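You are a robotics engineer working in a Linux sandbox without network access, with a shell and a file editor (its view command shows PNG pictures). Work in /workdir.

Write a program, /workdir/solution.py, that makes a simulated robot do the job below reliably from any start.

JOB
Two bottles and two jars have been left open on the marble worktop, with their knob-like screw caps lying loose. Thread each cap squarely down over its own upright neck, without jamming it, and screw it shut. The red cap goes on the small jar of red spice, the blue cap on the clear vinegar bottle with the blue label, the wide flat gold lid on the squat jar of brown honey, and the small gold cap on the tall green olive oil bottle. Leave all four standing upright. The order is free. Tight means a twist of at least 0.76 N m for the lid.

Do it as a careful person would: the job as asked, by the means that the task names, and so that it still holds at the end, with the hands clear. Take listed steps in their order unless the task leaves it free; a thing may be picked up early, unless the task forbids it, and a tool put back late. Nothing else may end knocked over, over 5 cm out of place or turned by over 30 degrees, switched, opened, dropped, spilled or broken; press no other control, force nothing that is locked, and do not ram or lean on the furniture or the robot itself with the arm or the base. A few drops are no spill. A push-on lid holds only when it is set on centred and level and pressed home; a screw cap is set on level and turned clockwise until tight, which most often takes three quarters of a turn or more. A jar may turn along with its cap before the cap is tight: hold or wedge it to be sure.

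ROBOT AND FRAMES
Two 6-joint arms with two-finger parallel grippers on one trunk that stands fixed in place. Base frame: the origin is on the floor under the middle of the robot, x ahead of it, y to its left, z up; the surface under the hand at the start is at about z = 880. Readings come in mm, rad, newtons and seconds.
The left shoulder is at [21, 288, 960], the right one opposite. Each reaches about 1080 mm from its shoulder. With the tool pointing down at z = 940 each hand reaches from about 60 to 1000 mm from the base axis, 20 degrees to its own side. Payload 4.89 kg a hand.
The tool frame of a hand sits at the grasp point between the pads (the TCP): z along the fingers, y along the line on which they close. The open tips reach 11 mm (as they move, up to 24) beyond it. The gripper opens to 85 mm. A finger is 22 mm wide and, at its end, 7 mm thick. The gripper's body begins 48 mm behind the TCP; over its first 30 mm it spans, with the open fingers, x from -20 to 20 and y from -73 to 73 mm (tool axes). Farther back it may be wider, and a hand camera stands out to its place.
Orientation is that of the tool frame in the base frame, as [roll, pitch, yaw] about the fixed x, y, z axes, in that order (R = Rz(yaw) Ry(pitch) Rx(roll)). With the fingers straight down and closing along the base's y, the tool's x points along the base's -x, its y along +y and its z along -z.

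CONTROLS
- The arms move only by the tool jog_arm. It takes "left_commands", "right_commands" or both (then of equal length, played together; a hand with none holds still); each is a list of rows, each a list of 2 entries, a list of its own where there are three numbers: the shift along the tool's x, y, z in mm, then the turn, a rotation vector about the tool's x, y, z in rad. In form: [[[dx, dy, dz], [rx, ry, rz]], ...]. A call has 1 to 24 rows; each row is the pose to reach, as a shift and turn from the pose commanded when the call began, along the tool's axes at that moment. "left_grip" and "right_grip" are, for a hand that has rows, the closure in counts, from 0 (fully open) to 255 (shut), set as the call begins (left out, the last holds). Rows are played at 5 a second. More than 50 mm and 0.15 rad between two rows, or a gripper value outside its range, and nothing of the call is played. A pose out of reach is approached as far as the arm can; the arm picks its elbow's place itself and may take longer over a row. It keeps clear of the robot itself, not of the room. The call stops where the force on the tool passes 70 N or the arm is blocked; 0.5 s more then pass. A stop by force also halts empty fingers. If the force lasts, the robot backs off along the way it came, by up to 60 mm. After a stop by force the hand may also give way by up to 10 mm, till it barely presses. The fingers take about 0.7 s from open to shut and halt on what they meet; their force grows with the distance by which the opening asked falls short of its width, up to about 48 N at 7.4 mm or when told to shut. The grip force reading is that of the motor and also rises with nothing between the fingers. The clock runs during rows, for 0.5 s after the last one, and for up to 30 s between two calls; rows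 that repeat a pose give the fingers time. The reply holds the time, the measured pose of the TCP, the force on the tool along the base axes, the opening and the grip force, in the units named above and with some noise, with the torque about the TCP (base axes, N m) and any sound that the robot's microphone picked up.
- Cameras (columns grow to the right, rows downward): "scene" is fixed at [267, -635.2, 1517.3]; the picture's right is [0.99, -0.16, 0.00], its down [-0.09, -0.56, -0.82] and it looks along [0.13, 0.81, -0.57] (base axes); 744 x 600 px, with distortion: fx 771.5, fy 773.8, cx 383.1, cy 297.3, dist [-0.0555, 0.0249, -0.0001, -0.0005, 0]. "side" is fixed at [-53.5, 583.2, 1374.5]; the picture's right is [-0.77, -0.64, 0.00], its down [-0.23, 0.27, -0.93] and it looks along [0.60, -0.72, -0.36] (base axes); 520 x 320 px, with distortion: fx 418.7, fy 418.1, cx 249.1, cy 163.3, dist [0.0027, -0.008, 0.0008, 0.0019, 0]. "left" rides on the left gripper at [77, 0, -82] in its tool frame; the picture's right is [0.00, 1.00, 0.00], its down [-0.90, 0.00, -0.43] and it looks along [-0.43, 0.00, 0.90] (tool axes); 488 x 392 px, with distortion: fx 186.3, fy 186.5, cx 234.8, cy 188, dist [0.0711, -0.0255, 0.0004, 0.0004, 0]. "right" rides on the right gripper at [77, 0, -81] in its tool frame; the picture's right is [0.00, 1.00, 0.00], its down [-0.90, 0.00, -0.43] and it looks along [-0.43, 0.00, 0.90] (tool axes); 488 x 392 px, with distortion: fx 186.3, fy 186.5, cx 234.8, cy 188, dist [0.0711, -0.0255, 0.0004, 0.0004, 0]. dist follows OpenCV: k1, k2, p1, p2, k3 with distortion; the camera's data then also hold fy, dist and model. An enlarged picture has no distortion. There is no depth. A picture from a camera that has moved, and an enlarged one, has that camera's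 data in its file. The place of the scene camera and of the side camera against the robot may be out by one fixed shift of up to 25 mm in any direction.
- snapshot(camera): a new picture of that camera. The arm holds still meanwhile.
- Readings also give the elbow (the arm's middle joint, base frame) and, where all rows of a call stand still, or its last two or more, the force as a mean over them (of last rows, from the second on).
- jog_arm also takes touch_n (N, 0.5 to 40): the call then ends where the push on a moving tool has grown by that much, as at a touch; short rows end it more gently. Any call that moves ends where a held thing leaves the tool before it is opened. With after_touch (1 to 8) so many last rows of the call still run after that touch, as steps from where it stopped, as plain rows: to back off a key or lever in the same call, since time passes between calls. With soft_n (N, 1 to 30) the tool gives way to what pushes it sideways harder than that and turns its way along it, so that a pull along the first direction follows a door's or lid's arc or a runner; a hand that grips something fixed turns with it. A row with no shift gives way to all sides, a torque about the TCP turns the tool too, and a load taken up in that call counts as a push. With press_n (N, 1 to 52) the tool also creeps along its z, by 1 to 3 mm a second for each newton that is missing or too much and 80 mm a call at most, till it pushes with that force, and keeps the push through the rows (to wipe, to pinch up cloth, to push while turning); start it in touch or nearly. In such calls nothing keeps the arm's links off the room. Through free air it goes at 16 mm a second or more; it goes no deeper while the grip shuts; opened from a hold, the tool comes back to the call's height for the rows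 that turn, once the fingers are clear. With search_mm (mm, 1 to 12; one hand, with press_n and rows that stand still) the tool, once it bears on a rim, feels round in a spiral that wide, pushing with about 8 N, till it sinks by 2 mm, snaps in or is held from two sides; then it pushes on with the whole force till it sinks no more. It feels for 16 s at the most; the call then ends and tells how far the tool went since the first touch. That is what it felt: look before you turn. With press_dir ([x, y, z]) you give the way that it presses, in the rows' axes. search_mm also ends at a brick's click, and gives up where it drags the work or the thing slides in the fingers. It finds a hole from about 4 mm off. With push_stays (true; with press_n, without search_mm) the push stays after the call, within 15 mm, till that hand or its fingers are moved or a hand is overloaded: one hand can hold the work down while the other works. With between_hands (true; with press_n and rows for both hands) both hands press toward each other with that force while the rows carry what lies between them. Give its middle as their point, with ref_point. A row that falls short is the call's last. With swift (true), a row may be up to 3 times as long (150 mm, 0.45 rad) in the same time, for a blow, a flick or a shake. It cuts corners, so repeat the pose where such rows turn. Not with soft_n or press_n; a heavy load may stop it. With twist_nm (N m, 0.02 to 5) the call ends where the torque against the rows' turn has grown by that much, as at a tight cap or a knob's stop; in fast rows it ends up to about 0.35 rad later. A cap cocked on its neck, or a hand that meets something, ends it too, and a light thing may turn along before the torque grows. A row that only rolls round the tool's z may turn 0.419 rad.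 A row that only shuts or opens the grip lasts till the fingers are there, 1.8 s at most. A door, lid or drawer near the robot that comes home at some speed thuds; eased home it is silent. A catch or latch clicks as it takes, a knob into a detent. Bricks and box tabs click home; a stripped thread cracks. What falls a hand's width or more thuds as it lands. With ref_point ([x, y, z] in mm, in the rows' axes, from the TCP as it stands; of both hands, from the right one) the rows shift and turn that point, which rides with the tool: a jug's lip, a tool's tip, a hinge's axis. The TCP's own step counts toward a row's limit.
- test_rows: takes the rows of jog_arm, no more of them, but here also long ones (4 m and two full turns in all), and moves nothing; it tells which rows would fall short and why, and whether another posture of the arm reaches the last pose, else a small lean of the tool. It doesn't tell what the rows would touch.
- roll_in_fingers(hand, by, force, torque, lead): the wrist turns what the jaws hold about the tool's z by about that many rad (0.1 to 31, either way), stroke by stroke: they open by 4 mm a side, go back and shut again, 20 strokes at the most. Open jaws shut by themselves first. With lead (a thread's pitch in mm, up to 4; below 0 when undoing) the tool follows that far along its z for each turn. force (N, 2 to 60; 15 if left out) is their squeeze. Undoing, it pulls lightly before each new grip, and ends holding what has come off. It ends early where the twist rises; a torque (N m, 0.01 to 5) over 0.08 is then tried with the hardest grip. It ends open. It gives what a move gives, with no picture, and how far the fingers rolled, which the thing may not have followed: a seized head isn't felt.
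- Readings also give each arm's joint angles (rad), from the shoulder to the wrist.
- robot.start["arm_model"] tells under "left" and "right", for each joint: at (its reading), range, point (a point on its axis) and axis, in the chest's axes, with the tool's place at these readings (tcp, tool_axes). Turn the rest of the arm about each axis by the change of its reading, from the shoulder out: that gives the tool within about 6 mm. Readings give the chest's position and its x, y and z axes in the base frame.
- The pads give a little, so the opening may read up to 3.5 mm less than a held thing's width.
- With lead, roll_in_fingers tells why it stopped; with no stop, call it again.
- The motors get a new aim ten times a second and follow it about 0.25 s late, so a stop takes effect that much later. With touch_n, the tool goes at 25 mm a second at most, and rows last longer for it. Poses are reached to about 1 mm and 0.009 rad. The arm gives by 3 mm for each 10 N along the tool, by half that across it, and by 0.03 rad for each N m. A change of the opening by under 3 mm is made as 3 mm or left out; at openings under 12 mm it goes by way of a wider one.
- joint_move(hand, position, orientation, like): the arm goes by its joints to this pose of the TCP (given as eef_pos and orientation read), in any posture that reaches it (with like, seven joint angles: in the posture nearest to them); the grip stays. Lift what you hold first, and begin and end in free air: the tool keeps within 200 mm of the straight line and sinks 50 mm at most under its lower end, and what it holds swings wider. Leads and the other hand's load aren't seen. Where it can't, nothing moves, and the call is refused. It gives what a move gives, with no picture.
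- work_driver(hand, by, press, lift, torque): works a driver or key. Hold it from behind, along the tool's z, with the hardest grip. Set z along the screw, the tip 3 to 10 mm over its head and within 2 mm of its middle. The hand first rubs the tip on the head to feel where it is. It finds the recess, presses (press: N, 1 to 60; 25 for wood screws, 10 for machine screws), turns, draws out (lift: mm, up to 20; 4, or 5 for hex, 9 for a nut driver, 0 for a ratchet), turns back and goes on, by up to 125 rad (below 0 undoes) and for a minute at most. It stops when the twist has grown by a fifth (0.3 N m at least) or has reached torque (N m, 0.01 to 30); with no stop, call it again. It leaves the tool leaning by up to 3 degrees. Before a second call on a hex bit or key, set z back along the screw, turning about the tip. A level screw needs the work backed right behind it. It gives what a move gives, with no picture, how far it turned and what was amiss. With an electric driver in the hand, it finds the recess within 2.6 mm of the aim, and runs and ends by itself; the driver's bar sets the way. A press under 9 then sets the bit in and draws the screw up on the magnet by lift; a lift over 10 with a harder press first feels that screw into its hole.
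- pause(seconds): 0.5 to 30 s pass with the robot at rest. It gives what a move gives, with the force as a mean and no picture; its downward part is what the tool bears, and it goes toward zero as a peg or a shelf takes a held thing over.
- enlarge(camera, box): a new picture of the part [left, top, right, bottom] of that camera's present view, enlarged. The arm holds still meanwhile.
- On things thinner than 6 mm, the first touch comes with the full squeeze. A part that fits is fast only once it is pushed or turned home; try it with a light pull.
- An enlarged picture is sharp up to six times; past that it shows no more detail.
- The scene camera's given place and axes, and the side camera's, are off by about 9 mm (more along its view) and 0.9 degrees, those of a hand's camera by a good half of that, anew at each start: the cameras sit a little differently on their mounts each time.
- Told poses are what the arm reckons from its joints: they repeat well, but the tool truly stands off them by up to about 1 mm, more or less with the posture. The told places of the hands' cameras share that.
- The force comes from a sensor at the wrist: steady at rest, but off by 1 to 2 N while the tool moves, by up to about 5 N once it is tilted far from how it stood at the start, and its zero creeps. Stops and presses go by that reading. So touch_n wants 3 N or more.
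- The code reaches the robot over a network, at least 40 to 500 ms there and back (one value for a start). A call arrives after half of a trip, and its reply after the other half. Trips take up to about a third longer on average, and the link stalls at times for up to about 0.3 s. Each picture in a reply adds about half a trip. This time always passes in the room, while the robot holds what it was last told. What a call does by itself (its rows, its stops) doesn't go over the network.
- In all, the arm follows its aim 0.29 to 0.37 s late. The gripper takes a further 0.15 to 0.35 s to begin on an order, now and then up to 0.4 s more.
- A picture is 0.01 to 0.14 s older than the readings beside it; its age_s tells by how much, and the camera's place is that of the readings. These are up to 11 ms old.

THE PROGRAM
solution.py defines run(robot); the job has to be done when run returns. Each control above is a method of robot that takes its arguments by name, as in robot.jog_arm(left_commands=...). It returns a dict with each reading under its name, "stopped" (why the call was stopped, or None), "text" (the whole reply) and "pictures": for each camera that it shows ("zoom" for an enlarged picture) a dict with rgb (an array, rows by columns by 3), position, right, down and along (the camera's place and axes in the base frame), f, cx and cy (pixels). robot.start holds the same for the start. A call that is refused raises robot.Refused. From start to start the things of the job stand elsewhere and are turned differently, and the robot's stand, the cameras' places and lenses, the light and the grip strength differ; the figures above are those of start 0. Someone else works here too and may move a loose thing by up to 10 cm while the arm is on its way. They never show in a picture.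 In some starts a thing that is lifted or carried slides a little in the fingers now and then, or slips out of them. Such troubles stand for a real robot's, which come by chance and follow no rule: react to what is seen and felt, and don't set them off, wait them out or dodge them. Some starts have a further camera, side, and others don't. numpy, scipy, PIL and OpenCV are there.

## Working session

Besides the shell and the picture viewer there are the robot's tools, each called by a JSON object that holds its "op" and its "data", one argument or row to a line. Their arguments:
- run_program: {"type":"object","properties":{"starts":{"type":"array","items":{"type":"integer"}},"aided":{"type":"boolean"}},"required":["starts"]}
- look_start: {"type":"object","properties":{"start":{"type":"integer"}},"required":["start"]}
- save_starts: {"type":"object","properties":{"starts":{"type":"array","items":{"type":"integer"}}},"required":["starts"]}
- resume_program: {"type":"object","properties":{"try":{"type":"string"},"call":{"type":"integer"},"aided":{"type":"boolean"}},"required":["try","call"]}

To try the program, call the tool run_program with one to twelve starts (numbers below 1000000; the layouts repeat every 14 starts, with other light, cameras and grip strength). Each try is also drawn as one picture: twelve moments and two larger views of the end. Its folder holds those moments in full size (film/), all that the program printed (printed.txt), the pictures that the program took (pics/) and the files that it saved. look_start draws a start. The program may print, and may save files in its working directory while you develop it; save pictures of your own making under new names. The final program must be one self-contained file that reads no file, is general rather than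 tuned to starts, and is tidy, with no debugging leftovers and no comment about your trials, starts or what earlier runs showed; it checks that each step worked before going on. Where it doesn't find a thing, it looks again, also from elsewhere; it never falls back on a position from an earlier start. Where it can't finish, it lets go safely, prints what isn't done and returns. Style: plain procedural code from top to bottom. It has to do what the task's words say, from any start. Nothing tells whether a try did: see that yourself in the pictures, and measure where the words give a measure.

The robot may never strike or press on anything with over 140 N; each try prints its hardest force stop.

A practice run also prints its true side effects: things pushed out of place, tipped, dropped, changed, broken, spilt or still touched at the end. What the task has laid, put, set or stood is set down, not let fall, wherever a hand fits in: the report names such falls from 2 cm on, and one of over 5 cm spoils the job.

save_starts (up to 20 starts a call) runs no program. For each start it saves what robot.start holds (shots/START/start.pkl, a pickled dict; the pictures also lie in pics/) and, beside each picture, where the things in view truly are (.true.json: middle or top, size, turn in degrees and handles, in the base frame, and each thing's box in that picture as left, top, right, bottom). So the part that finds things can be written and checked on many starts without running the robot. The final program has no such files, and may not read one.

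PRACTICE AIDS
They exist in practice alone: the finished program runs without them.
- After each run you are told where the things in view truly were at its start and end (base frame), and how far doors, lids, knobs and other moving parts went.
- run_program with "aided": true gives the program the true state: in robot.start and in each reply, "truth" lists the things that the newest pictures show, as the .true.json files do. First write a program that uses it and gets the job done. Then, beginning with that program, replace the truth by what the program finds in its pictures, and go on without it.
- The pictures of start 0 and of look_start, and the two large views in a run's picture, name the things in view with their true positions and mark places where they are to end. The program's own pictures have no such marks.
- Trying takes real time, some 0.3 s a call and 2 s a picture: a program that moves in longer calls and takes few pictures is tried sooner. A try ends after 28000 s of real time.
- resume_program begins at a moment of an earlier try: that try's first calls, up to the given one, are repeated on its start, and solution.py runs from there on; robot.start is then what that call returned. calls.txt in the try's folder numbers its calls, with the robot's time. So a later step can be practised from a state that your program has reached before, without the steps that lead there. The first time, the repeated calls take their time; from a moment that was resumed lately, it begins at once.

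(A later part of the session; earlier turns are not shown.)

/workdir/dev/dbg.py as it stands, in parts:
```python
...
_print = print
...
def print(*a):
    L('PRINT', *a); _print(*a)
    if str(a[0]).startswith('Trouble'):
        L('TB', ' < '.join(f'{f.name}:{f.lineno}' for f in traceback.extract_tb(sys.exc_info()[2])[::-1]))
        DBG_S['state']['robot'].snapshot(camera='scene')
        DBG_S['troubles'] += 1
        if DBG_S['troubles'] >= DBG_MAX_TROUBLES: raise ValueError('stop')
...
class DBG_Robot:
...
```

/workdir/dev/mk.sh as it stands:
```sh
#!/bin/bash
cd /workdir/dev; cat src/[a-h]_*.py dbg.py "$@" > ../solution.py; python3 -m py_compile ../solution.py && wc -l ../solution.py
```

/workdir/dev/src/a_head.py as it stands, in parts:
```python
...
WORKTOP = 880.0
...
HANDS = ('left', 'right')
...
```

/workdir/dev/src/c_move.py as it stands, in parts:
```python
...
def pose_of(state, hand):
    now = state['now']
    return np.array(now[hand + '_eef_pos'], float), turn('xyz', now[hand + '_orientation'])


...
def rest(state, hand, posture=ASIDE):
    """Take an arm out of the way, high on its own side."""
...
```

{"op": "run_program", "data": {
  "starts": [28,29,30,31,32,33,34,35]
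}}

```text
start 28: the program ran to its end; ended at 974 s after 416 calls; force stops 0; side effects: none; picture: runs/019_start28/film.png
truly, at the start (base frame, mm): spice jar middle [447.0, -11.0, 930.0], turned 130.0 degrees; honey jar middle [536.0, 95.0, 928.0], turned -90.0 degrees; bottle of white vinegar middle [492.0, -223.0, 996.0], turned 58.0 degrees; olive oil bottle middle [522.0, 183.0, 1024.0], turned -110.0 degrees; lid middle [370.0, -100.0, 889.0], turned 90.0 degrees; lid middle [380.0, 270.0, 890.0], turned 90.0 degrees; lid middle [380.0, 150.0, 887.0], turned 90.0 degrees; lid middle [370.0, 40.0, 889.0], turned 90.0 degrees; glass scraps bowl middle [660.0, 255.0, 913.0], turned 90.0 degrees
truly, at the end (base frame, mm): spice jar middle [447.0, -12.0, 930.0], turned 124.0 degrees; honey jar middle [536.0, 97.0, 928.0], turned -91.0 degrees; bottle of white vinegar middle [493.0, -221.0, 996.0], turned 57.0 degrees; olive oil bottle middle [507.0, 218.0, 1024.0], turned -109.0 degrees; lid middle [507.0, 218.0, 1161.0], turned 148.0 degrees; pepper mill top middle [600.0, -590.0, 1009.0], turned to 0.0 degrees (shut 0.0, open 360.0); salt mill top middle [610.0, -510.0, 1009.0], turned to 0.0 degrees (shut 0.0, open 360.0); lid middle [493.0, -221.0, 1107.0], turned -74.0 degrees
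truly, parts that move: salt mill top turns from 0 (shut) to 360 (open) degrees: 0 at the start, 0 to 0 on the way, 0 at the end; dial turns from 0 (shut) to 355 (open) degrees: 0 at the start, 0 to 0 on the way, 0 at the end; pepper mill top turns from 0 (shut) to 360 (open) degrees: 0 at the start, 0 to 0 on the way, 0 at the end; garlic press lever turns from 0 (shut) to 140 (open) degrees: -0 at the start, -0 to -0 on the way, -0 at the end
The blue cap is tight on the vinegar bottle.
The red cap is tight on the spice jar.
The small gold cap is tight on the oil bottle.
The gold lid is tight on the honey jar.

start 29: the program ran to its end; ended at 910 s after 417 calls; force stops 0; side effects: none; picture: runs/019_start29/film.png
truly, at the start (base frame, mm): spice jar middle [459.0, -149.0, 930.0], turned 146.0 degrees; honey jar middle [511.0, -24.0, 928.0], turned 99.0 degrees; bottle of white vinegar middle [521.0, -358.0, 996.0], turned -21.0 degrees; olive oil bottle middle [529.0, 199.0, 1024.0], turned -112.0 degrees; lid middle [380.0, 170.0, 890.0], turned 90.0 degrees; lid middle [380.0, 50.0, 887.0], turned 90.0 degrees; lid middle [370.0, -60.0, 889.0], turned 90.0 degrees
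truly, at the end (base frame, mm): spice jar middle [459.0, -149.0, 930.0], turned 144.0 degrees; honey jar middle [510.0, -25.0, 928.0], turned 98.0 degrees; bottle of white vinegar middle [520.0, -358.0, 996.0], turned -25.0 degrees; olive oil bottle middle [529.0, 199.0, 1024.0], turned -113.0 degrees; lid middle [520.0, -358.0, 1107.0], turned -80.0 degrees; salt mill top middle [610.0, -610.0, 1009.0], turned to 0.0 degrees (shut 0.0, open 360.0); lid middle [529.0, 199.0, 1161.0], turned 108.0 degrees; pepper mill top middle [600.0, -690.0, 1009.0], turned to 0.0 degrees (shut 0.0, open 360.0)
truly, parts that move: dial turns from 0 (shut) to 355 (open) degrees: 0 at the start, 0 to 0 on the way, 0 at the end; salt mill top turns from 0 (shut) to 360 (open) degrees: 0 at the start, 0 to 0 on the way, 0 at the end; pepper mill top turns from 0 (shut) to 360 (open) degrees: 0 at the start, 0 to 0 on the way, 0 at the end; kitchen scale tare button slides from 0 (shut) to 2 (open) mm: -0 at the start, -0 to -0 on the way, -0 at the end
The blue cap is tight on the vinegar bottle.
The red cap is tight on the spice jar.
The small gold cap is tight on the oil bottle.
The gold lid is tight on the honey jar.

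start 30: the simulator could not run this start; take another

start 31: the program ran to its end; ended at 866 s after 451 calls; force stops 0; side effects: vinegar/cap on the floor; picture: runs/019_start31/film.png
truly, at the start (base frame, mm): spice jar middle [499.0, -87.0, 930.0], turned 11.0 degrees; honey jar middle [513.0, 16.0, 928.0], turned 170.0 degrees; bottle of white vinegar middle [448.0, -413.0, 996.0], turned -90.0 degrees; olive oil bottle middle [526.0, 219.0, 1024.0], turned 105.0 degrees; lid middle [370.0, -200.0, 889.0], turned 90.0 degrees; lid middle [380.0, 50.0, 887.0], turned 90.0 degrees; lid middle [380.0, 170.0, 890.0], turned 90.0 degrees; lid middle [370.0, -60.0, 889.0], turned 90.0 degrees; egg middle [630.0, -291.0, 904.0], turned 77.0 degrees; egg middle [629.0, -346.0, 904.0], turned 77.0 degrees
truly, at the end (base frame, mm): spice jar middle [498.0, -89.0, 930.0], turned -6.0 degrees; honey jar middle [512.0, 15.0, 928.0], turned 168.0 degrees; bottle of white vinegar middle [448.0, -413.0, 996.0], turned -90.0 degrees; olive oil bottle middle [527.0, 218.0, 1024.0], turned 103.0 degrees; lid middle [527.0, 218.0, 1161.0], turned -124.0 degrees; lid middle [512.0, 15.0, 973.0], turned 104.0 degrees; lid middle [498.0, -89.0, 974.0], turned 143.0 degrees; salt mill top middle [610.0, -610.0, 1009.0], turned to 0.0 degrees (shut 0.0, open 360.0); pepper mill top middle [600.0, -690.0, 1009.0], turned to 0.0 degrees (shut 0.0, open 360.0); salt mill middle [610.0, -610.0, 934.0], turned 90.0 degrees; granite pestle middle [570.0, -485.0, 898.0], turned 90.0 degrees; granite mortar middle [657.0, -485.0, 913.0], turned 90.0 degrees; egg middle [629.0, -346.0, 904.0], turned 77.0 degrees; glass scraps bowl middle [660.0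, 155.0, 913.0], turned 90.0 degrees; egg middle [630.0, -291.0, 904.0], turned 77.0 degrees; pepper mill middle [600.0, -690.0, 934.0], turned 90.0 degrees
truly, parts that move: dial turns from 0 (shut) to 355 (open) degrees: 0 at the start, 0 to 0 on the way, 0 at the end; salt mill top turns from 0 (shut) to 360 (open) degrees: 0 at the start, 0 to 0 on the way, 0 at the end; pepper mill top turns from 0 (shut) to 360 (open) degrees: 0 at the start, 0 to 0 on the way, 0 at the end; garlic press lever turns from 0 (shut) to 140 (open) degrees: -0 at the start, -0 to -0 on the way, -0 at the end; kitchen scale tare button slides from 0 (shut) to 2 (open) mm: -0 at the start, -0 to -0 on the way, -0 at the end
Trouble: the right hand was stopped on its way
Trouble: the blue cap has slipped out of the fingers
Trouble: no sight of the blue cap
Trouble: no sight of the blue cap
ile "solution.py", line 1227, in run
    print('Trouble:', trouble)
    ~~~~~^^^^^^^^^^^^^^^^^^^^^
  File "solution.py", line 1247, in print
    if DBG_S['troubles'] >= DBG_MAX_TROUBLES: raise ValueError('stop')
                                              ^^^^^^^^^^^^^^^^^^^^^^^^
ValueError: stop

start 32: the program ran to its end; ended at 738 s after 390 calls; force stops 0; side effects: none; picture: runs/019_start32/film.png
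truly, at the start (base frame, mm): spice jar middle [442.0, -123.0, 930.0], turned 28.0 degrees; honey jar middle [474.0, 6.0, 928.0], turned -170.0 degrees; bottle of white vinegar middle [449.0, -247.0, 996.0], turned 113.0 degrees; olive oil bottle middle [494.0, 206.0, 1024.0], turned 177.0 degrees; lid middle [380.0, 220.0, 890.0], turned 90.0 degrees; lid middle [380.0, 100.0, 887.0], turned 90.0 degrees; lid middle [370.0, -10.0, 889.0], turned 90.0 degrees; lid middle [370.0, -150.0, 889.0], turned 90.0 degrees
truly, at the end (base frame, mm): spice jar middle [442.0, -123.0, 930.0], turned 24.0 degrees; honey jar middle [474.0, 6.0, 928.0], turned -172.0 degrees; bottle of white vinegar middle [449.0, -247.0, 996.0], turned 110.0 degrees; olive oil bottle middle [493.0, 206.0, 1024.0], turned 176.0 degrees; lid middle [449.0, -247.0, 1107.0], turned -55.0 degrees; lid middle [493.0, 206.0, 1161.0], turned 140.0 degrees; salt mill top middle [610.0, -560.0, 1009.0], turned to 0.0 degrees (shut 0.0, open 360.0); pepper mill top middle [600.0, -640.0, 1009.0], turned to 0.0 degrees (shut 0.0, open 360.0)
truly, parts that move: dial turns from 0 (shut) to 355 (open) degrees: 0 at the start, 0 to 0 on the way, 0 at the end; salt mill top turns from 0 (shut) to 360 (open) degrees: 0 at the start, 0 to 0 on the way, 0 at the end; pepper mill top turns from 0 (shut) to 360 (open) degrees: 0 at the start, 0 to 0 on the way, 0 at the end; garlic press lever turns from 0 (shut) to 140 (open) degrees: -0 at the start, -0 to -0 on the way, -0 at the end
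The blue cap is tight on the vinegar bottle.
The red cap is tight on the spice jar.
The small gold cap is tight on the oil bottle.
The gold lid is tight on the honey jar.

start 33: the program ran to its end; ended at 938 s after 482 calls; force stops 0; side effects: none; picture: runs/019_start33/film.png
truly, at the start (base frame, mm): spice jar middle [438.0, -89.0, 930.0], turned -4.0 degrees; honey jar middle [425.0, 116.0, 928.0], turned -168.0 degrees; bottle of white vinegar middle [442.0, -307.0, 996.0], turned 134.0 degrees; olive oil bottle middle [494.0, 224.0, 1024.0], turned 94.0 degrees; lid middle [320.0, -150.0, 889.0], turned 90.0 degrees; lid middle [330.0, 220.0, 890.0], turned 90.0 degrees; lid middle [330.0, 100.0, 887.0], turned 90.0 degrees
truly, at the end (base frame, mm): spice jar middle [438.0, -89.0, 930.0], turned -4.0 degrees; honey jar middle [423.0, 116.0, 928.0], turned -176.0 degrees; bottle of white vinegar middle [442.0, -308.0, 996.0], turned 132.0 degrees; olive oil bottle middle [493.0, 224.0, 1024.0], turned 93.0 degrees; lid middle [442.0, -308.0, 1107.0], turned -90.0 degrees; salt mill top middle [560.0, -560.0, 1009.0], turned to 0.0 degrees (shut 0.0, open 360.0); pepper mill top middle [550.0, -640.0, 1009.0], turned to 0.0 degrees (shut 0.0, open 360.0); lid middle [493.0, 224.0, 1161.0], turned 60.0 degrees; salt mill middle [560.0, -560.0, 934.0], turned 90.0 degrees; pepper mill middle [550.0, -640.0, 934.0], turned 90.0 degrees
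truly, parts that move: dial turns from 0 (shut) to 355 (open) degrees: 0 at the start, 0 to 0 on the way, 0 at the end; garlic press lever turns from 0 (shut) to 140 (open) degrees: -0 at the start, -0 to -0 on the way, -0 at the end; salt mill top turns from 0 (shut) to 360 (open) degrees: 0 at the start, 0 to 0 on the way, 0 at the end; pepper mill top turns from 0 (shut) to 360 (open) degrees: 0 at the start, 0 to 0 on the way, 0 at the end
Trouble: it found no way there; nothing moved
Trouble: it found no way there; nothing moved
The blue cap is tight on the vinegar bottle.
The red cap is tight on the spice jar.
The small gold cap is tight on the oil bottle.
The gold lid is tight on the honey jar.

start 34: the program ran to its end; ended at 964 s after 472 calls; force stops 0; side effects: none; picture: runs/019_start34/film.png
truly, at the start (base frame, mm): spice jar middle [425.0, -143.0, 930.0], turned 20.0 degrees; honey jar middle [496.0, 22.0, 928.0], turned -7.0 degrees; bottle of white vinegar middle [411.0, -436.0, 996.0], turned 111.0 degrees; olive oil bottle middle [441.0, 154.0, 1024.0], turned 99.0 degrees; lid middle [330.0, 50.0, 887.0], turned 90.0 degrees; lid middle [330.0, 170.0, 890.0], turned 90.0 degrees; lid middle [320.0, -200.0, 889.0], turned 90.0 degrees; lid middle [320.0, -60.0, 889.0], turned 90.0 degrees; glass scraps bowl middle [610.0, 155.0, 913.0], turned 90.0 degrees
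truly, at the end (base frame, mm): spice jar middle [425.0, -144.0, 930.0], turned 20.0 degrees; honey jar middle [496.0, 21.0, 928.0], turned -9.0 degrees; bottle of white vinegar middle [411.0, -436.0, 996.0], turned 109.0 degrees; olive oil bottle middle [427.0, 193.0, 1024.0], turned 99.0 degrees; lid middle [411.0, -436.0, 1107.0], turned -112.0 degrees; salt mill top middle [560.0, -610.0, 1009.0], turned to 0.0 degrees (shut 0.0, open 360.0); pepper mill top middle [550.0, -690.0, 1009.0], turned to 0.0 degrees (shut 0.0, open 360.0); lid middle [427.0, 193.0, 1161.0], turned -164.0 degrees; salt mill middle [560.0, -610.0, 934.0], turned 90.0 degrees
truly, parts that move: dial turns from 0 (shut) to 355 (open) degrees: 0 at the start, 0 to 0 on the way, 0 at the end; garlic press lever turns from 0 (shut) to 140 (open) degrees: -0 at the start, -0 to -0 on the way, -0 at the end; salt mill top turns from 0 (shut) to 360 (open) degrees: 0 at the start, 0 to 0 on the way, 0 at the end; pepper mill top turns from 0 (shut) to 360 (open) degrees: 0 at the start, 0 to 0 on the way, 0 at the end
Trouble: the left arm was stopped on its way
The blue cap is tight on the vinegar bottle.
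The red cap is tight on the spice jar.
The small gold cap is tight on the oil bottle.
The gold lid is tight on the honey jar.

start 35: the program ran to its end; ended at 821 s after 415 calls; force stops 0; side effects: none; picture: runs/019_start35/film.png
truly, at the start (base frame, mm): spice jar middle [420.0, -23.0, 930.0], turned -122.0 degrees; honey jar middle [512.0, 136.0, 928.0], turned 77.0 degrees; bottle of white vinegar middle [478.0, -279.0, 996.0], turned -65.0 degrees; olive oil bottle middle [509.0, 303.0, 1024.0], turned 57.0 degrees; lid middle [370.0, -100.0, 889.0], turned 90.0 degrees; lid middle [370.0, 40.0, 889.0], turned 90.0 degrees
truly, at the end (base frame, mm): spice jar middle [420.0, -22.0, 930.0], turned -123.0 degrees; honey jar middle [511.0, 135.0, 928.0], turned 74.0 degrees; bottle of white vinegar middle [478.0, -280.0, 996.0], turned -67.0 degrees; olive oil bottle middle [509.0, 303.0, 1024.0], turned 58.0 degrees; lid middle [509.0, 303.0, 1161.0], turned 113.0 degrees; lid middle [478.0, -280.0, 1107.0], turned 158.0 degrees; pepper mill top middle [600.0, -590.0, 1009.0], turned to 0.0 degrees (shut 0.0, open 360.0); salt mill top middle [610.0, -510.0, 1009.0], turned to 0.0 degrees (shut 0.0, open 360.0)
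truly, parts that move: salt mill top turns from 0 (shut) to 360 (open) degrees: 0 at the start, 0 to 0 on the way, 0 at the end; dial turns from 0 (shut) to 355 (open) degrees: 0 at the start, 0 to 0 on the way, 0 at the end; pepper mill top turns from 0 (shut) to 360 (open) degrees: 0 at the start, 0 to 0 on the way, 0 at the end
The blue cap is tight on the vinegar bottle.
The red cap is tight on the spice jar.
The small gold cap is tight on the oil bottle.
The gold lid is tight on the honey jar.
```

```bash
cd /workdir/runs; grep -n -A28 "pick_cap/shut_on" 019_start31/log.txt | head -60 | cut -c1-330; for s in 33 34; do echo == $s; grep -B8 -A3 "PRINT Trouble" 019_start$s/log.txt | cut -c1-330; done
```

```text
78:C 57 108.8 pick_cap/shut_on/grip {'right_grip': 255}  (l F1 g85) R[370.3, -200.5, 907.1] y1.22 F[0.1, 0.2, 0.5] T0.0 g31.3/40  
79-C 58 110.4 pick_cap/rise/glide   (l F0 g85) R[370.3, -200.5, 950.5] y1.22 F[0.3, 0.2, -0.9] T-0.01 g31.3/41  
80-C 59 112.1 hold_vessel/rest/travel   (l F0 g85) R[372.8, -219.9, 1010.3] y1.39 F[0.7, -0.3, -0.5] T-0.01 g0.0/33  ['stopped in row 4 (right hand): the held thing left the tool; the commanded pose is now the measured one']
81-PRINT Trouble: the right hand was stopped on its way
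82-TB travel:321 < rest:391 < hold_vessel:982 < close_vessel:1152 < next_step:1197 < one_round:1214 < run:1224
83-C 60 None print {'camera': 'scene'}   ['taken']
84-C 61 115.5 withdraw/rise/glide   (l F0 g85) R[372.5, -220.1, 1210.6] y1.39 F[0.6, -0.8, 0.0] T-0.01 g0.0/33  ['heard: thud']
85-C 62 119.7 withdraw/rest/travel   (l F0 g85) R[386.7, -542.4, 1329.1] y3.14 F[-0.5, 0.3, 0.1] T-0.01 g0.0/33  
86-PRINT Trouble: the blue cap has slipped out of the fingers
87-TB check_carried:963 < withdraw:1029 < one_round:1204 < run:1224
88-C 63 None print {'camera': 'scene'}   ['taken']
89-C 64 121.7 withdraw/grip {'right_grip': 219}  (l F1 g85) R[386.7, -542.3, 1329.1] y3.14 F[-0.1, 0.2, -0.1] T-0.01 g12.1/0  
90-C 65 125.1 survey/look_with_both {'left_grip': 0, 'right_grip': 0}  L[478.9, 319.3, 1290.6] y3.14 F[0.0, -0.2, -0.1] T0.0 g85.2/0 R[479.3, -129.4, 1290.2] y-3.14 F[-0.1, -0.6, -0.3] T0.0 g84.9/0  
91-C 66 None survey/look_with_both/picture {'camera': 'left'}   
92-C 67 None survey/look_with_both/picture {'camera': 'right'}   
93-C 68 128.2 survey/look_with_both {'left_grip': 0, 'right_grip': 0}  L[479.4, 179.7, 1291.5] y3.14 F[-0.1, -0.4, -0.1] T0.0 g85.2/0 R[479.8, -270.0, 1290.2] y-3.14 F[-0.6, -0.1, -0.5] T0.0 g84.9/0  
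94-C 69 None survey/look_with_both/picture {'camera': 'left'}   
95-C 70 None survey/look_with_both/picture {'camera': 'right'}   
96-C 71 131.4 survey/look_with_both {'left_grip': 0, 'right_grip': 0}  L[478.9, 38.9, 1292.0] y3.14 F[-0.5, -0.1, 0.1] T0.0 g85.2/0 R[479.3, -410.3, 1290.3] y-3.14 F[0.4, -0.6, 0.2] T0.0 g84.9/0  
97-C 72 None survey/look_with_both/picture {'camera': 'left'}   
98-C 73 None survey/look_with_both/picture {'camera': 'right'}   
99-FIND vinegar bottle [ 447.4 -412.9] 0.51@447,-413 0.18@430,-362 0.50@447,-413 0.16@432,-335
100-FIND spice jar [499.4 -86.6] 0.50@499,-87 0.20@376,-74 0.44@499,-86 0.50@499,-87
101-FIND oil bottle [526.4 219.5] 0.41@526,220 0.01@545,243 0.41@526,220 0.29@526,217
102-FIND honey jar [512.4  15.2] 0.51@512,15 0.50@512,16 0.51@512,15 0.36@512,11
103-FIND blue cap None 0.06@465,-439 0.08@472,-523 0.16@452,-470 0.04@461,-514
104-FIND red cap [370.3 -61.1] 0.86@370,-61 0.11@510,-68 0.16@368,-69 0.13@370,-46
105-FIND gold lid [380.3  48.9] 0.74@380,49 0.25@373,168 0.47@380,57 0.37@384,45
106-FIND small gold cap [380.5 169.8] 0.76@380,170 0.26@602,-595 0.05@627,-631 0.07@359,86
--
158:C 100 179.9 pick_cap/shut_on/grip {'left_grip': 255}  L[369.9, -60.9, 906.3] y2.88 F[0.0, -0.4, 0.4] T0.0 g38.8/40 (r F1 g85)  
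159-C 101 181.4 pick_cap/rise/glide   L[369.8, -60.7, 950.5] y2.88 F[0.1, -0.3, -0.5] T-0.02 g38.8/40 (r F1 g85)  
160-C 102 186.3 hold_vessel/rest/travel   L[386.0, 540.8, 1329.8] y3.14 F[-0.4, -0.8, -0.4] T-0.01 g38.8/40 (r F1 g85)  
161-C 103 188.2 hold_vessel/swing {'hand': 'right', 'like': [-0.5, -0.26, 1.43, 0.86, 0.93, -0.6]}  (l F1 g39) R[445.1, -311.9, 1310.5] y3.12 F[-2.5, -0.3, -1.7] T-0.25 g84.9/0  
162-C 104 190.0 hold_vessel/swing {'hand': 'right', 'like': [-0.24, -0.25, 1.55, 0.69, 0.29, -0.46]}  (l F1 g39) R[452.3, -140.9, 1362.8] y3.03 F[-5.2, -0.7, -1.9] T-0.7 g84.9/0  
163-C 105 191.8 hold_vessel/swing {'hand': 'right', 'like': [-0.02, -0.25, 1.66, 0.54, -0.29, -0.33]}  (l F0 g39) R[467.4, -60.9, 1399.1] y3.02 F[-6.1, -0.8, -2.8] T-0.78 g84.9/0  
164-C 106 193.6 hold_vessel/swing {'hand': 'right', 'like': [0.22, -0.24, 1.78, 0.38, -0.89, -0.19]}  (l F1 g39) R[489.4, -30.5, 1365.8] y3.07 F[-4.8, -0.1, -2.9] T-0.49 g84.9/0  
165-C 107 195.4 hold_vessel/swing {'hand': 'right', 'like': [0.45, -0.23, 1.9, 0.22, -1.48, -0.06]}  (l F0 g39) R[482.9, -41.8, 1266.7] y-3.08 F[-2.8, 0.0, -2.6] T-0.17 g84.9/0  
166-C 108 197.2 hold_vessel/swing {'hand': 'right', 'like': [0.69, -0.22, 2.01, 0.06, -2.08, 0.08]}  (l F1 g39) R[422.9, -101.2, 1156.9] y0.19 F[-0.9, 0.1, -2.4] T0.0 g84.9/0  
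167-C 109 198.9 hold_vessel/grip {'right_grip': 54}  (l F1 g39) R[422.8, -101.2, 1156.8] y0.19 F[-1.2, 0.3, -2.4] T-0.02 g66.7/0  
168-C 110 201.2 hold_vessel/glide   (l F1 g39) R[421.9, -101.8, 1048.0] y0.19 F[-1.3, 0.7, -2.1] T-0.06 g66.7/0  
169-C 111 206.4 hold_vessel/glide {'touch_n': 7}  (l F0 g39) R[423.3, -101.3, 947.7] y0.19 F[-1.5, 1.1, -2.2] T-0.15 g66.7/0  
170-C 112 207.9 hold_vessel/glide {'touch_n': 7}  (l F1 g39) R[423.0, -102.1, 937.7] y0.19 F[-1.7, -0.1, -2.2] T0.03 g66.7/0  
171-C 113 212.9 hold_vessel/sight/travel   L[501.6, -164.6, 1052.1] y1.57 F[-0.2, 0.1, 0.0] T-0.01 g38.8/40 (r F3 g67)  
172-C 114 214.2 hold_vessel/sight/settle/glide   L[501.6, -164.6, 1052.0] y1.58 F[0.2, 0.3, 0.3] T-0.01 g38.8/40 (r F3 g67)  
173-C 115 215.5 hold_vessel/sight/settle/glide   L[500.8, -165.5, 1053.2] y1.57 F[-0.3, -0.3, -0.3] T-0.01 g38.8/40 (r F3 g67)  
174-C 116 216.9 hold_vessel/sight/settle/glide   L[501.0, -164.5, 1052.8] y1.57 F[0.3, -0.1, -0.5] T-0.01 g38.8/40 (r F3 g67)  
175-C 117 None hold_vessel/sight/picture {'camera': 'left'}   
176-SIGHT [498.9 -87.2] [-0.4  0.7] 0.81
177-C 118 218.7 hold_vessel/settle/glide   (l F1 g39) R[422.4, -100.1, 937.9] y0.14 F[-1.1, 0.2, -2.6] T-0.02 g66.7/0  
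178-C 119 220.1 hold_vessel/settle/glide   (l F1 g39) R[422.0, -101.0, 937.6] y0.19 F[-1.2, 0.0, -2.7] T0.01 g66.7/0  
179-C 120 221.4 hold_vessel/settle/glide   (l F1 g39) R[422.6, -100.2, 938.7] y0.19 F[-2.1, -0.2, -2.3] T0.01 g66.7/0  
180-C 121 225.9 hold_vessel/glide {'touch_n': 6}  (l F1 g39) R[488.1, -89.1, 939.0] y0.19 F[-2.1, 0.4, -3.2] T-0.08 g66.7/0  
181-C 122 227.2 hold_vessel/settle/glide   (l F1 g39) R[488.1, -88.9, 936.9] y0.20 F[-1.7, 0.2, -3.1] T-0.05 g66.7/0  
182-C 123 228.6 hold_vessel/settle/glide   (l F1 g39) R[488.1, -89.2, 938.2] y0.14 F[-1.2, 0.5, -2.9] T-0.06 g66.7/0  
183-C 124 229.9 hold_vessel/settle/glide   (l F1 g39) R[488.2, -89.3, 938.2] y0.20 F[-1.4, 0.2, -2.8] T-0.02 g66.7/0  
184-C 125 231.4 hold_vessel/grip {'right_grip': 113}  (l F1 g39) R[488.1, -89.3, 938.1] y0.20 F[-1.4, 0.4, -3.1] T-0.06 g48.0/0  
185-C 126 233.8 hold_vessel/shut_on/grip {'right_grip': 255}  (l F1 g39) R[488.1, -89.3, 938.2] y0.20 F[-1.4, 0.6, -2.9] T-0.06 g42.8/40  
186-C 127 235.3 seat_cap/sight/travel   L[500.4, -163.8, 1052.9] y1.57 F[0.0, -0.4, 0.1] T-0.02 g38.8/40 (r F4 g43)  
--
== 33
C 222 436.4 pick_cap/shut_on/grip {'left_grip': 255}  L[328.8, 219.8, 907.9] y-2.31 F[0.4, -0.2, 0.6] T0.02 g32.4/48 (r F0 g85)  
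C 223 437.8 pick_cap/rise/glide   L[328.7, 219.7, 951.4] y-2.31 F[0.2, 0.1, -0.9] T0.01 g32.4/48 (r F0 g85)  
C 224 441.3 hold_vessel/rest/travel   L[391.3, 309.1, 1329.9] y-3.13 F[0.5, 0.0, -0.6] T0.0 g32.4/48 (r F0 g85)  
C 225 442.8 hold_vessel/swing {'hand': 'right', 'like': [-0.31, 0.0, 1.35, 1.5, 1.81, -0.45]}  (l F1 g32) R[577.1, -502.9, 1251.1] y-3.01 F[0.2, 0.0, 1.3] T-0.02 g85.0/0  
C 226 444.5 hold_vessel/swing {'hand': 'right', 'like': [0.14, 0.28, 1.4, 1.97, 2.05, -0.15]}  (l F0 g32) R[714.7, -305.5, 1150.4] y-2.87 F[0.9, 0.7, 2.1] T-0.11 g85.0/0  
C 227 446.0 hold_vessel/swing {'hand': 'right', 'like': [0.57, 0.33, 1.37, 2.25, 2.19, 0.17]}  (l F0 g32) R[663.0, -37.5, 1193.8] y-2.75 F[0.2, 0.2, 2.5] T-0.05 g85.0/0  
C 228 447.6 hold_vessel/swing {'hand': 'right', 'like': [1.01, 0.38, 1.34, 2.52, 2.33, 0.5]}  (l F0 g32) R[483.5, 190.0, 1241.5] y-2.88 F[-1.8, 0.1, 2.6] T-0.06 g85.0/0  
C 229 hold_vessel/swing joint_move {'hand': 'right', 'like': [1.17, 0.49, 1.43, 2.77, 2.6, 0.65]} REFUSED it found no way there; nothing moved
PRINT Trouble: it found no way there; nothing moved
TB _answer:53 < call:67 < call:1272 < swing:372 < hold_vessel:985 < close_vessel:1152 < next_step:1197 < one_round:1214 < run:1224
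C 230 None print {'camera': 'scene'}   ['taken']
C 231 449.7 withdraw/rest/swing {'hand': 'right', 'like': [0.42, 0.17, 1.33, 2.02, 2.08, 0.08]}  (l F0 g32) R[650.0, -136.9, 1278.0] y-2.80 F[0.1, 0.4, 3.0] T-0.07 g85.0/0  
--
C 268 512.8 pick_cap/come_down/glide {'touch_n': 5}  L[331.4, 219.7, 907.3] y-2.32 F[0.4, 0.2, 0.0] T0.02 g49.1/0 (r F1 g85)  
C 269 515.0 pick_cap/shut_on/grip {'left_grip': 255}  L[331.5, 219.7, 907.5] y-2.32 F[0.5, 0.1, 0.3] T0.02 g32.4/48 (r F1 g85)  
C 270 516.5 pick_cap/rise/glide   L[331.2, 219.6, 951.1] y-2.32 F[0.8, -0.3, -1.1] T-0.01 g32.4/47 (r F1 g85)  
C 271 519.9 hold_vessel/rest/travel   L[392.2, 307.9, 1329.7] y3.14 F[0.1, -0.5, -0.5] T-0.01 g32.4/47 (r F1 g85)  
C 272 521.8 hold_vessel/swing {'hand': 'right', 'like': [-0.16, -0.08, 1.38, 1.57, 1.87, -1.21]}  (l F1 g32) R[565.3, -439.2, 1293.0] y-2.17 F[0.7, 0.3, 1.6] T-0.09 g85.0/0  
C 273 523.5 hold_vessel/swing {'hand': 'right', 'like': [0.42, 0.11, 1.45, 2.1, 2.16, -1.68]}  (l F1 g32) R[633.9, -163.8, 1263.8] y-1.38 F[0.6, 0.4, 2.7] T-0.12 g85.0/0  
C 274 525.2 hold_vessel/swing {'hand': 'right', 'like': [1.0, 0.3, 1.53, 2.64, 2.45, -2.15]}  (l F1 g32) R[472.2, 130.2, 1231.1] y-0.73 F[-0.9, 0.1, 3.5] T-0.08 g85.0/0  
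C 275 hold_vessel/swing joint_move {'hand': 'right', 'like': [1.17, 0.52, 1.48, 2.84, 2.6, -2.49]} REFUSED it found no way there; nothing moved
PRINT Trouble: it found no way there; nothing moved
TB _answer:53 < call:67 < call:1272 < swing:372 < hold_vessel:985 < close_vessel:1152 < next_step:1197 < one_round:1214 < run:1224
C 276 None print {'camera': 'scene'}   ['taken']
C 277 527.2 withdraw/rest/swing {'hand': 'right', 'like': [0.42, 0.11, 1.45, 2.1, 2.16, -1.68]}  (l F0 g32) R[634.1, -165.3, 1263.5] y-1.37 F[0.1, 0.9, 2.3] T-0.14 g85.0/0  
== 34
C 225 454.1 pick_cap/shut_on/grip {'right_grip': 255}  (l F1 g85) R[329.5, 171.4, 906.9] y-2.56 F[-0.5, -0.2, 1.1] T0.0 g32.5/41  
C 226 455.6 pick_cap/rise/glide   (l F1 g85) R[329.4, 171.0, 950.2] y-2.56 F[-0.5, -0.2, -0.7] T-0.02 g32.5/41  
C 227 460.6 hold_vessel/rest/travel   (l F1 g85) R[386.6, -541.3, 1329.3] y-3.14 F[-0.4, 0.1, 0.4] T-0.01 g32.0/40  
C 228 461.9 hold_vessel/rest/travel   (l F1 g85) R[386.9, -541.7, 1329.2] y-3.14 F[-0.4, 0.3, -0.1] T0.0 g32.0/41  
C 229 463.7 hold_vessel/swing {'hand': 'left', 'like': [-0.27, -0.21, 1.42, 1.68, 1.56, -0.89]}  L[554.1, 413.5, 1343.6] y2.46 F[-0.1, -0.2, -0.7] T0.01 g84.8/0 (r F1 g32)  
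C 230 465.4 hold_vessel/swing {'hand': 'left', 'like': [0.03, -0.18, 1.64, 2.2, 1.85, -1.47]}  L[603.2, 337.3, 1313.5] y1.80 F[0.1, -0.1, 0.3] T0.03 g84.8/0 (r F1 g32)  
C 231 467.2 hold_vessel/swing {'hand': 'left', 'like': [0.33, -0.14, 1.86, 2.73, 2.14, -2.06]}  L[583.2, 239.7, 1295.4] y1.44 F[1.0, -1.1, -0.5] T0.2 g84.8/0 (r F1 g32)  
C 232 473.3 hold_vessel/swing {'hand': 'left', 'like': [0.62, -0.1, 2.08, 3.25, 2.44, -2.64]}  L[492.0, 171.8, 1274.1] y1.22 F[-0.2, -2.3, 0.1] T0.34 g84.8/0 (r F1 g32)  
PRINT Trouble: the left arm was stopped on its way
TB swing:378 < hold_vessel:985 < close_vessel:1152 < next_step:1197 < one_round:1214 < run:1224
C 233 None print {'camera': 'scene'}   ['taken']
C 234 475.3 withdraw/rest/swing {'hand': 'left', 'like': [0.44, -0.07, 1.5, -0.19, -1.9, 0.33]}  L[563.8, 121.3, 1327.7] y1.31 F[-1.0, -3.2, 0.1] T0.48 g84.8/0 (r F0 g32)  
```

View /workdir/runs/019_start31/film.png

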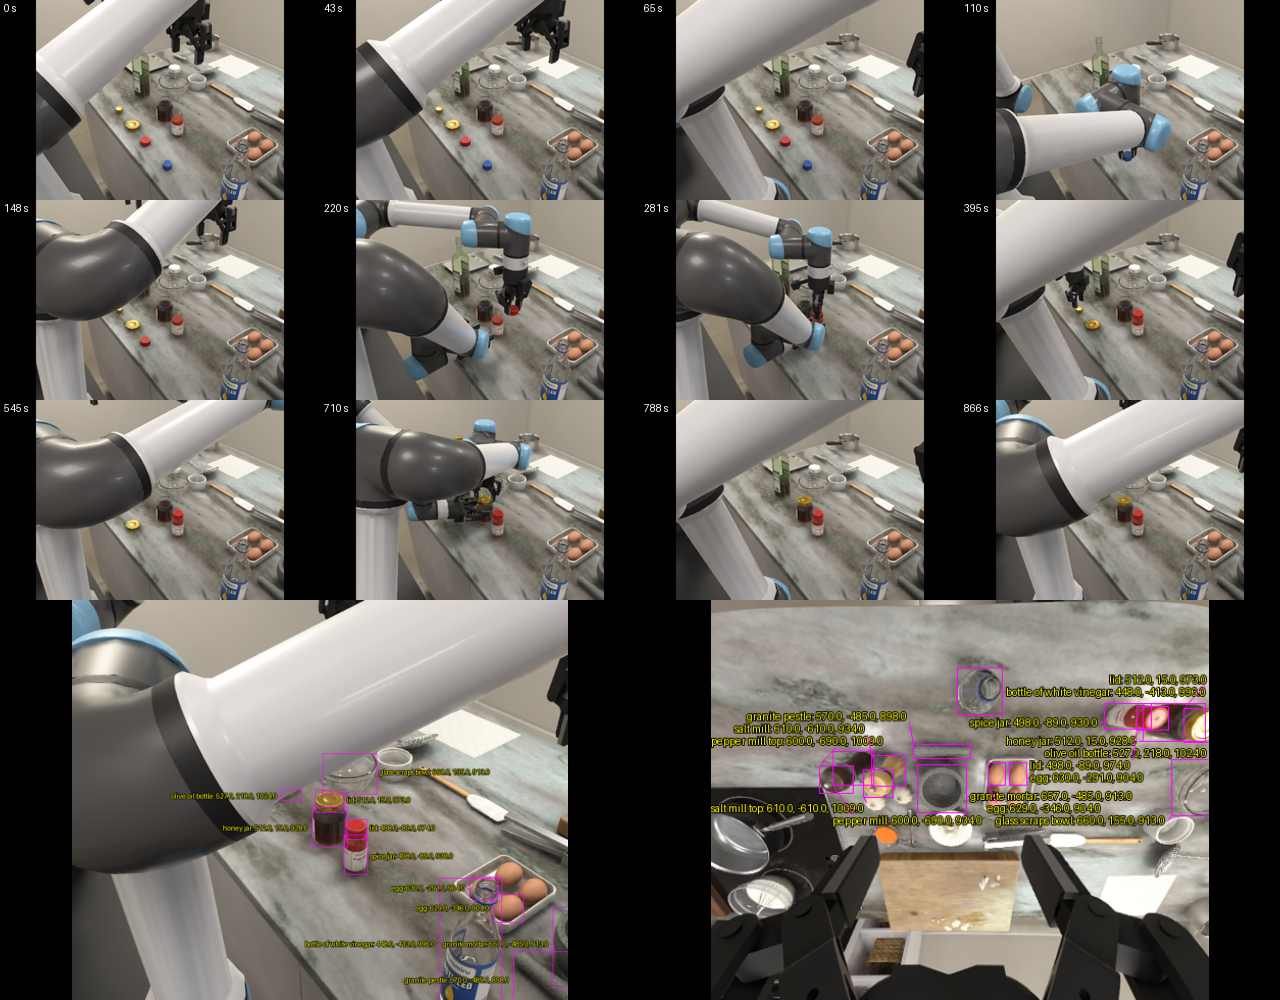

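```bash
cd /workdir/dev; sed -n 55,63p ../runs/019_start31/calls.txt; cp -r src src_019; cat > x1.py <<'EOF'

def run(robot):
    robot = DBG_Robot(robot)
    state = dict(robot=robot, now=robot.start, table=WORKTOP, mount=None, trimmed=set(), home={}, missing=[],
                 place={'spice jar': np.array([499., -87]), 'honey jar': np.array([513., 16]), 'vinegar bottle': np.array([448., -413]), 'oil bottle': np.array([526., 219])},
                 capped=set(), tight=set(), carried={'right': 'blue cap'}, hold=None, failed={hand: [] for hand in HANDS})
    state['aim'] = {hand: pose_of(state, hand) for hand in HANDS}
    try: rest(state, 'right')
    except RuntimeError as e: _print(e)
    for k in range(8):
        r = robot.snapshot(camera='scene')
        _print(r.get('clock'), [(t['name'], t.get('centre'), t.get('tilt')) for t in r['truth'] if t['name'] == 'lid' and t['centre'][1] < -100])
    r = robot.pause(seconds=2); _print(r['text'][-200:])
EOF
./mk.sh x1.py
```

```text
55 103.8 s jog_arm
56 107.3 s jog_arm
57 108.8 s jog_arm
58 110.4 s jog_arm
59 112.1 s jog_arm
60 112.4 s snapshot
61 115.5 s jog_arm
62 119.7 s jog_arm
63 120.0 s snapshot
1332 ../solution.py
```

{"op": "resume_program", "data": {
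  "try": "019_start31",
  "call": 58,
  "aided": true
}}

```text
start 31: the program ran to its end; ended at 119 s after 10 calls; force stops 0; side effects: none; picture: runs/020_start31/film.png
truly, at the start (base frame, mm): spice jar middle [499.0, -87.0, 930.0], turned 11.0 degrees; honey jar middle [513.0, 16.0, 928.0], turned 170.0 degrees; bottle of white vinegar middle [448.0, -413.0, 996.0], turned -90.0 degrees; olive oil bottle middle [526.0, 219.0, 1024.0], turned 105.0 degrees; lid middle [370.0, -200.0, 889.0], turned 90.0 degrees; lid middle [380.0, 50.0, 887.0], turned 90.0 degrees; lid middle [380.0, 170.0, 890.0], turned 90.0 degrees; lid middle [370.0, -60.0, 889.0], turned 90.0 degrees; egg middle [630.0, -291.0, 904.0], turned 77.0 degrees; egg middle [629.0, -346.0, 904.0], turned 77.0 degrees
truly, at the end (base frame, mm): spice jar middle [499.0, -87.0, 930.0], turned 11.0 degrees; honey jar middle [513.0, 16.0, 928.0], turned 170.0 degrees; bottle of white vinegar middle [448.0, -413.0, 996.0], turned -90.0 degrees; olive oil bottle middle [526.0, 219.0, 1024.0], turned 105.0 degrees; lid middle [371.0, -199.0, 889.0], turned 97.0 degrees; lid middle [370.0, -60.0, 889.0], turned 90.0 degrees; egg middle [630.0, -291.0, 904.0], turned 77.0 degrees; egg middle [629.0, -346.0, 904.0], turned 77.0 degrees; lid middle [380.0, 50.0, 887.0], turned 90.0 degrees; egg dish middle [665.0, -310.0, 894.0], turned 90.0 degrees; egg middle [696.0, -292.0, 904.0], turned 80.0 degrees; granite pestle middle [570.0, -485.0, 898.0], turned 90.0 degrees; egg middle [696.0, -345.0, 904.0], turned 78.0 degrees; granite mortar middle [657.0, -485.0, 913.0], turned 90.0 degrees; lid middle [380.0, 170.0, 890.0], turned 90.0 degrees
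truly, parts that move: dial turns from 0 (shut) to 355 (open) degrees: 0 at the start, 0 to 0 on the way, 0 at the end; salt mill top turns from 0 (shut) to 360 (open) degrees: 0 at the start, 0 to 0 on the way, 0 at the end; pepper mill top turns from 0 (shut) to 360 (open) degrees: 0 at the start, 0 to 0 on the way, 0 at the end
the right hand was stopped on its way
None [('lid', [371.0, -199.0, 889.0], 0)]
None [('lid', [371.0, -199.0, 889.0], 0)]
None [('lid', [371.0, -199.0, 889.0], 0)]
None [('lid', [371.0, -199.0, 889.0], 0)]
None [('lid', [371.0, -199.0, 889.0], 0)]
None [('lid', [371.0, -199.0, 889.0], 0)]
None [('lid', [371.0, -199.0, 889.0], 0)]
None [('lid', [371.0, -199.0, 889.0], 0)]
t_joint angles: [0.169, -0.328, 0.0, 2.185, 1.857, 1.569, 1.925]
right_elbow: [-76.2, -436.1, 1361.9]
chest position: [0.1, -0.1, 960.1]
chest axes: [[1.0, 0.0, 0.0], [0.0, 1.0, 0.0], [0.0, 0.0, 1.0]]
```

```bash
cd /workdir/runs; head -5 020_start31/log.txt | cut -c1-400; cat 020_start31/calls.txt | tail -12; ls 019_start31/pics | head; ls 019_start31/pics | wc -l; ls 019_start31/film
```

```text
T spice jar=(499,-87,930,11,0) honey jar=(513,16,928,170,0) bottle of=(448,-413,996,-90,0) olive oil=(526,219,1024,105,0) blue=(370,-200,932,90,0) red=(370,-60,889,90,0) lid?[60.0=(380,50,887,90,0) egg dish=(665,-310,894,90,0) granite p=(570,-485,898,90,9) gold=(380,170,890,90,0) granite m=(657,-485,913,90,0)
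C 1 111.9 rest/travel   (l F0 g85) R[371.9, -230.1, 1010.3] y1.39 F[-0.2, -0.2, -0.1] T0.0 g0.0/33 blue!(371,-199,889,97,0) salt mill=(610,-610,1009,0,0) ['stopped in row 4 (right hand): the held thing left the tool; the commanded pose is now the measured one']
C 2 None  {'camera': 'scene'}   ['taken']
C 3 None  {'camera': 'scene'}   ['taken']
C 4 None  {'camera': 'scene'}   ['taken']
57 108.8 s jog_arm
58 110.4 s jog_arm
59 111.9 s jog_arm
60 112.2 s snapshot
61 112.8 s snapshot
62 113.3 s snapshot
63 113.8 s snapshot
64 114.3 s snapshot
65 114.8 s snapshot
66 115.3 s snapshot
67 115.8 s snapshot
68 118.8 s pause
000_left.json
000_left.png
000_right.json
000_right.png
000_scene.json
000_scene.png
000_side.json
000_side.png
002_zoom.json
002_zoom.png
268
00_0s.png
01_43s.png
02_65s.png
03_110s.png
04_148s.png
05_220s.png
06_281s.png
07_395s.png
08_545s.png
09_710s.png
10_788s.png
11_866s.png
```

```bash
cd /workdir/runs; python3 - <<'EOF'
import re,glob,pickle
st=pickle.load(open('/workdir/shots/0/start.pkl','rb'))
for j in st['arm_model']['left']['joints'] if isinstance(st['arm_model']['left'],dict) and 'joints' in st['arm_model']['left'] else [st['arm_model']['left']]: print(j)
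rows=[]
for f in sorted(glob.glob('01[3-9]*/log.txt')):
    prev=0
    for l in open(f):
        m=re.match(r'C \d+ ([\d.]+) ',l)
        k=re.search(r"'hand': '(\w+)', 'like': \[([^\]]*)\]",l)
        if k:
            q=[float(x) for x in k.group(2).split(',')]
            dt=float(m.group(1))-prev if m else None
            if q[3]>2.4 or abs(q[4])>2.35 or 'REFUSED' in l or (dt and dt>3): print(f[:12],k.group(1)[0],q,None if dt is None else round(dt,1),'REFUSED' if 'REFUSED' in l else '')
        if m: prev=float(m.group(1))
EOF
```

```text
{'at': [0.2885, -0.24086, 0.0, 1.21876, 0.97965, 1.56992, 0.28623], 'range': [[-2.96706, 2.96706], [-1.65806, 1.95477], [0.0, 0.0], [0.03491, 2.86234], [-1.15192, 4.76475], [-2.96706, 2.96706], [-3.05433, 3.05433]], 'point': [[60.0, 420.0, 0.0], [20.7, 287.7, 0.0], [20.7, 287.7, 0.0], [-39.2, 442.1, 412.7], [272.5, 349.6, 631.8], [236.4, 227.9, 631.8], [332.4, 199.3, 531.9]], 'axis': [[0.0, 0.0, -1.0], [0.2845, 0.9587, 0.0], [0.0, 0.0, 0.0], [0.2845, 0.9587, 0.0], [-0.2845, -0.9587, 0.0], [0.9587, -0.2845, 0.0018], [-0.0014, 0.0014, 1.0]], 'slides': [False, False, False, False, False, False, False], 'tcp': [332.6, 199.1, 389.9], 'tool_axes': [[-1.0, 0.0023, -0.0014], [0.0023, 1.0, -0.0014], [0.0014, -0.0014, -1.0]]}
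018_start23/ r [1.16, 0.48, 1.26, 0.07, -2.37, 0.07] 1.8 
018_start24/ r [0.82, -0.51, 2.23, 0.05, -2.39, 0.07] 1.9 
018_start24/ l [0.79, -0.31, 2.12, 0.13, -2.46, 0.09] 1.8 
018_start25/ r [1.21, -0.34, 1.96, -0.38, -2.57, -2.78] 1.4 
018_start27/ r [1.2, -0.46, 2.2, 0.07, -2.42, 0.08] 1.7 
018_start27/ r [1.15, 0.22, 1.62, 0.14, -2.53, 0.1] 1.5 
019_start31/ r [1.07, 0.45, 1.3, 0.08, -2.38, 0.07] 1.9 
019_start33/ r [1.01, 0.38, 1.34, 2.52, 2.33, 0.5] 1.6 
019_start33/ r [1.17, 0.49, 1.43, 2.77, 2.6, 0.65] None REFUSED
019_start33/ r [1.0, 0.3, 1.53, 2.64, 2.45, -2.15] 1.7 
019_start33/ r [1.17, 0.52, 1.48, 2.84, 2.6, -2.49] None REFUSED
019_start34/ l [0.33, -0.14, 1.86, 2.73, 2.14, -2.06] 1.8 
019_start34/ l [0.62, -0.1, 2.08, 3.25, 2.44, -2.64] 6.1 
019_start34/ l [0.93, -0.14, 1.82, -0.34, -2.59, -2.75] 1.7 
```

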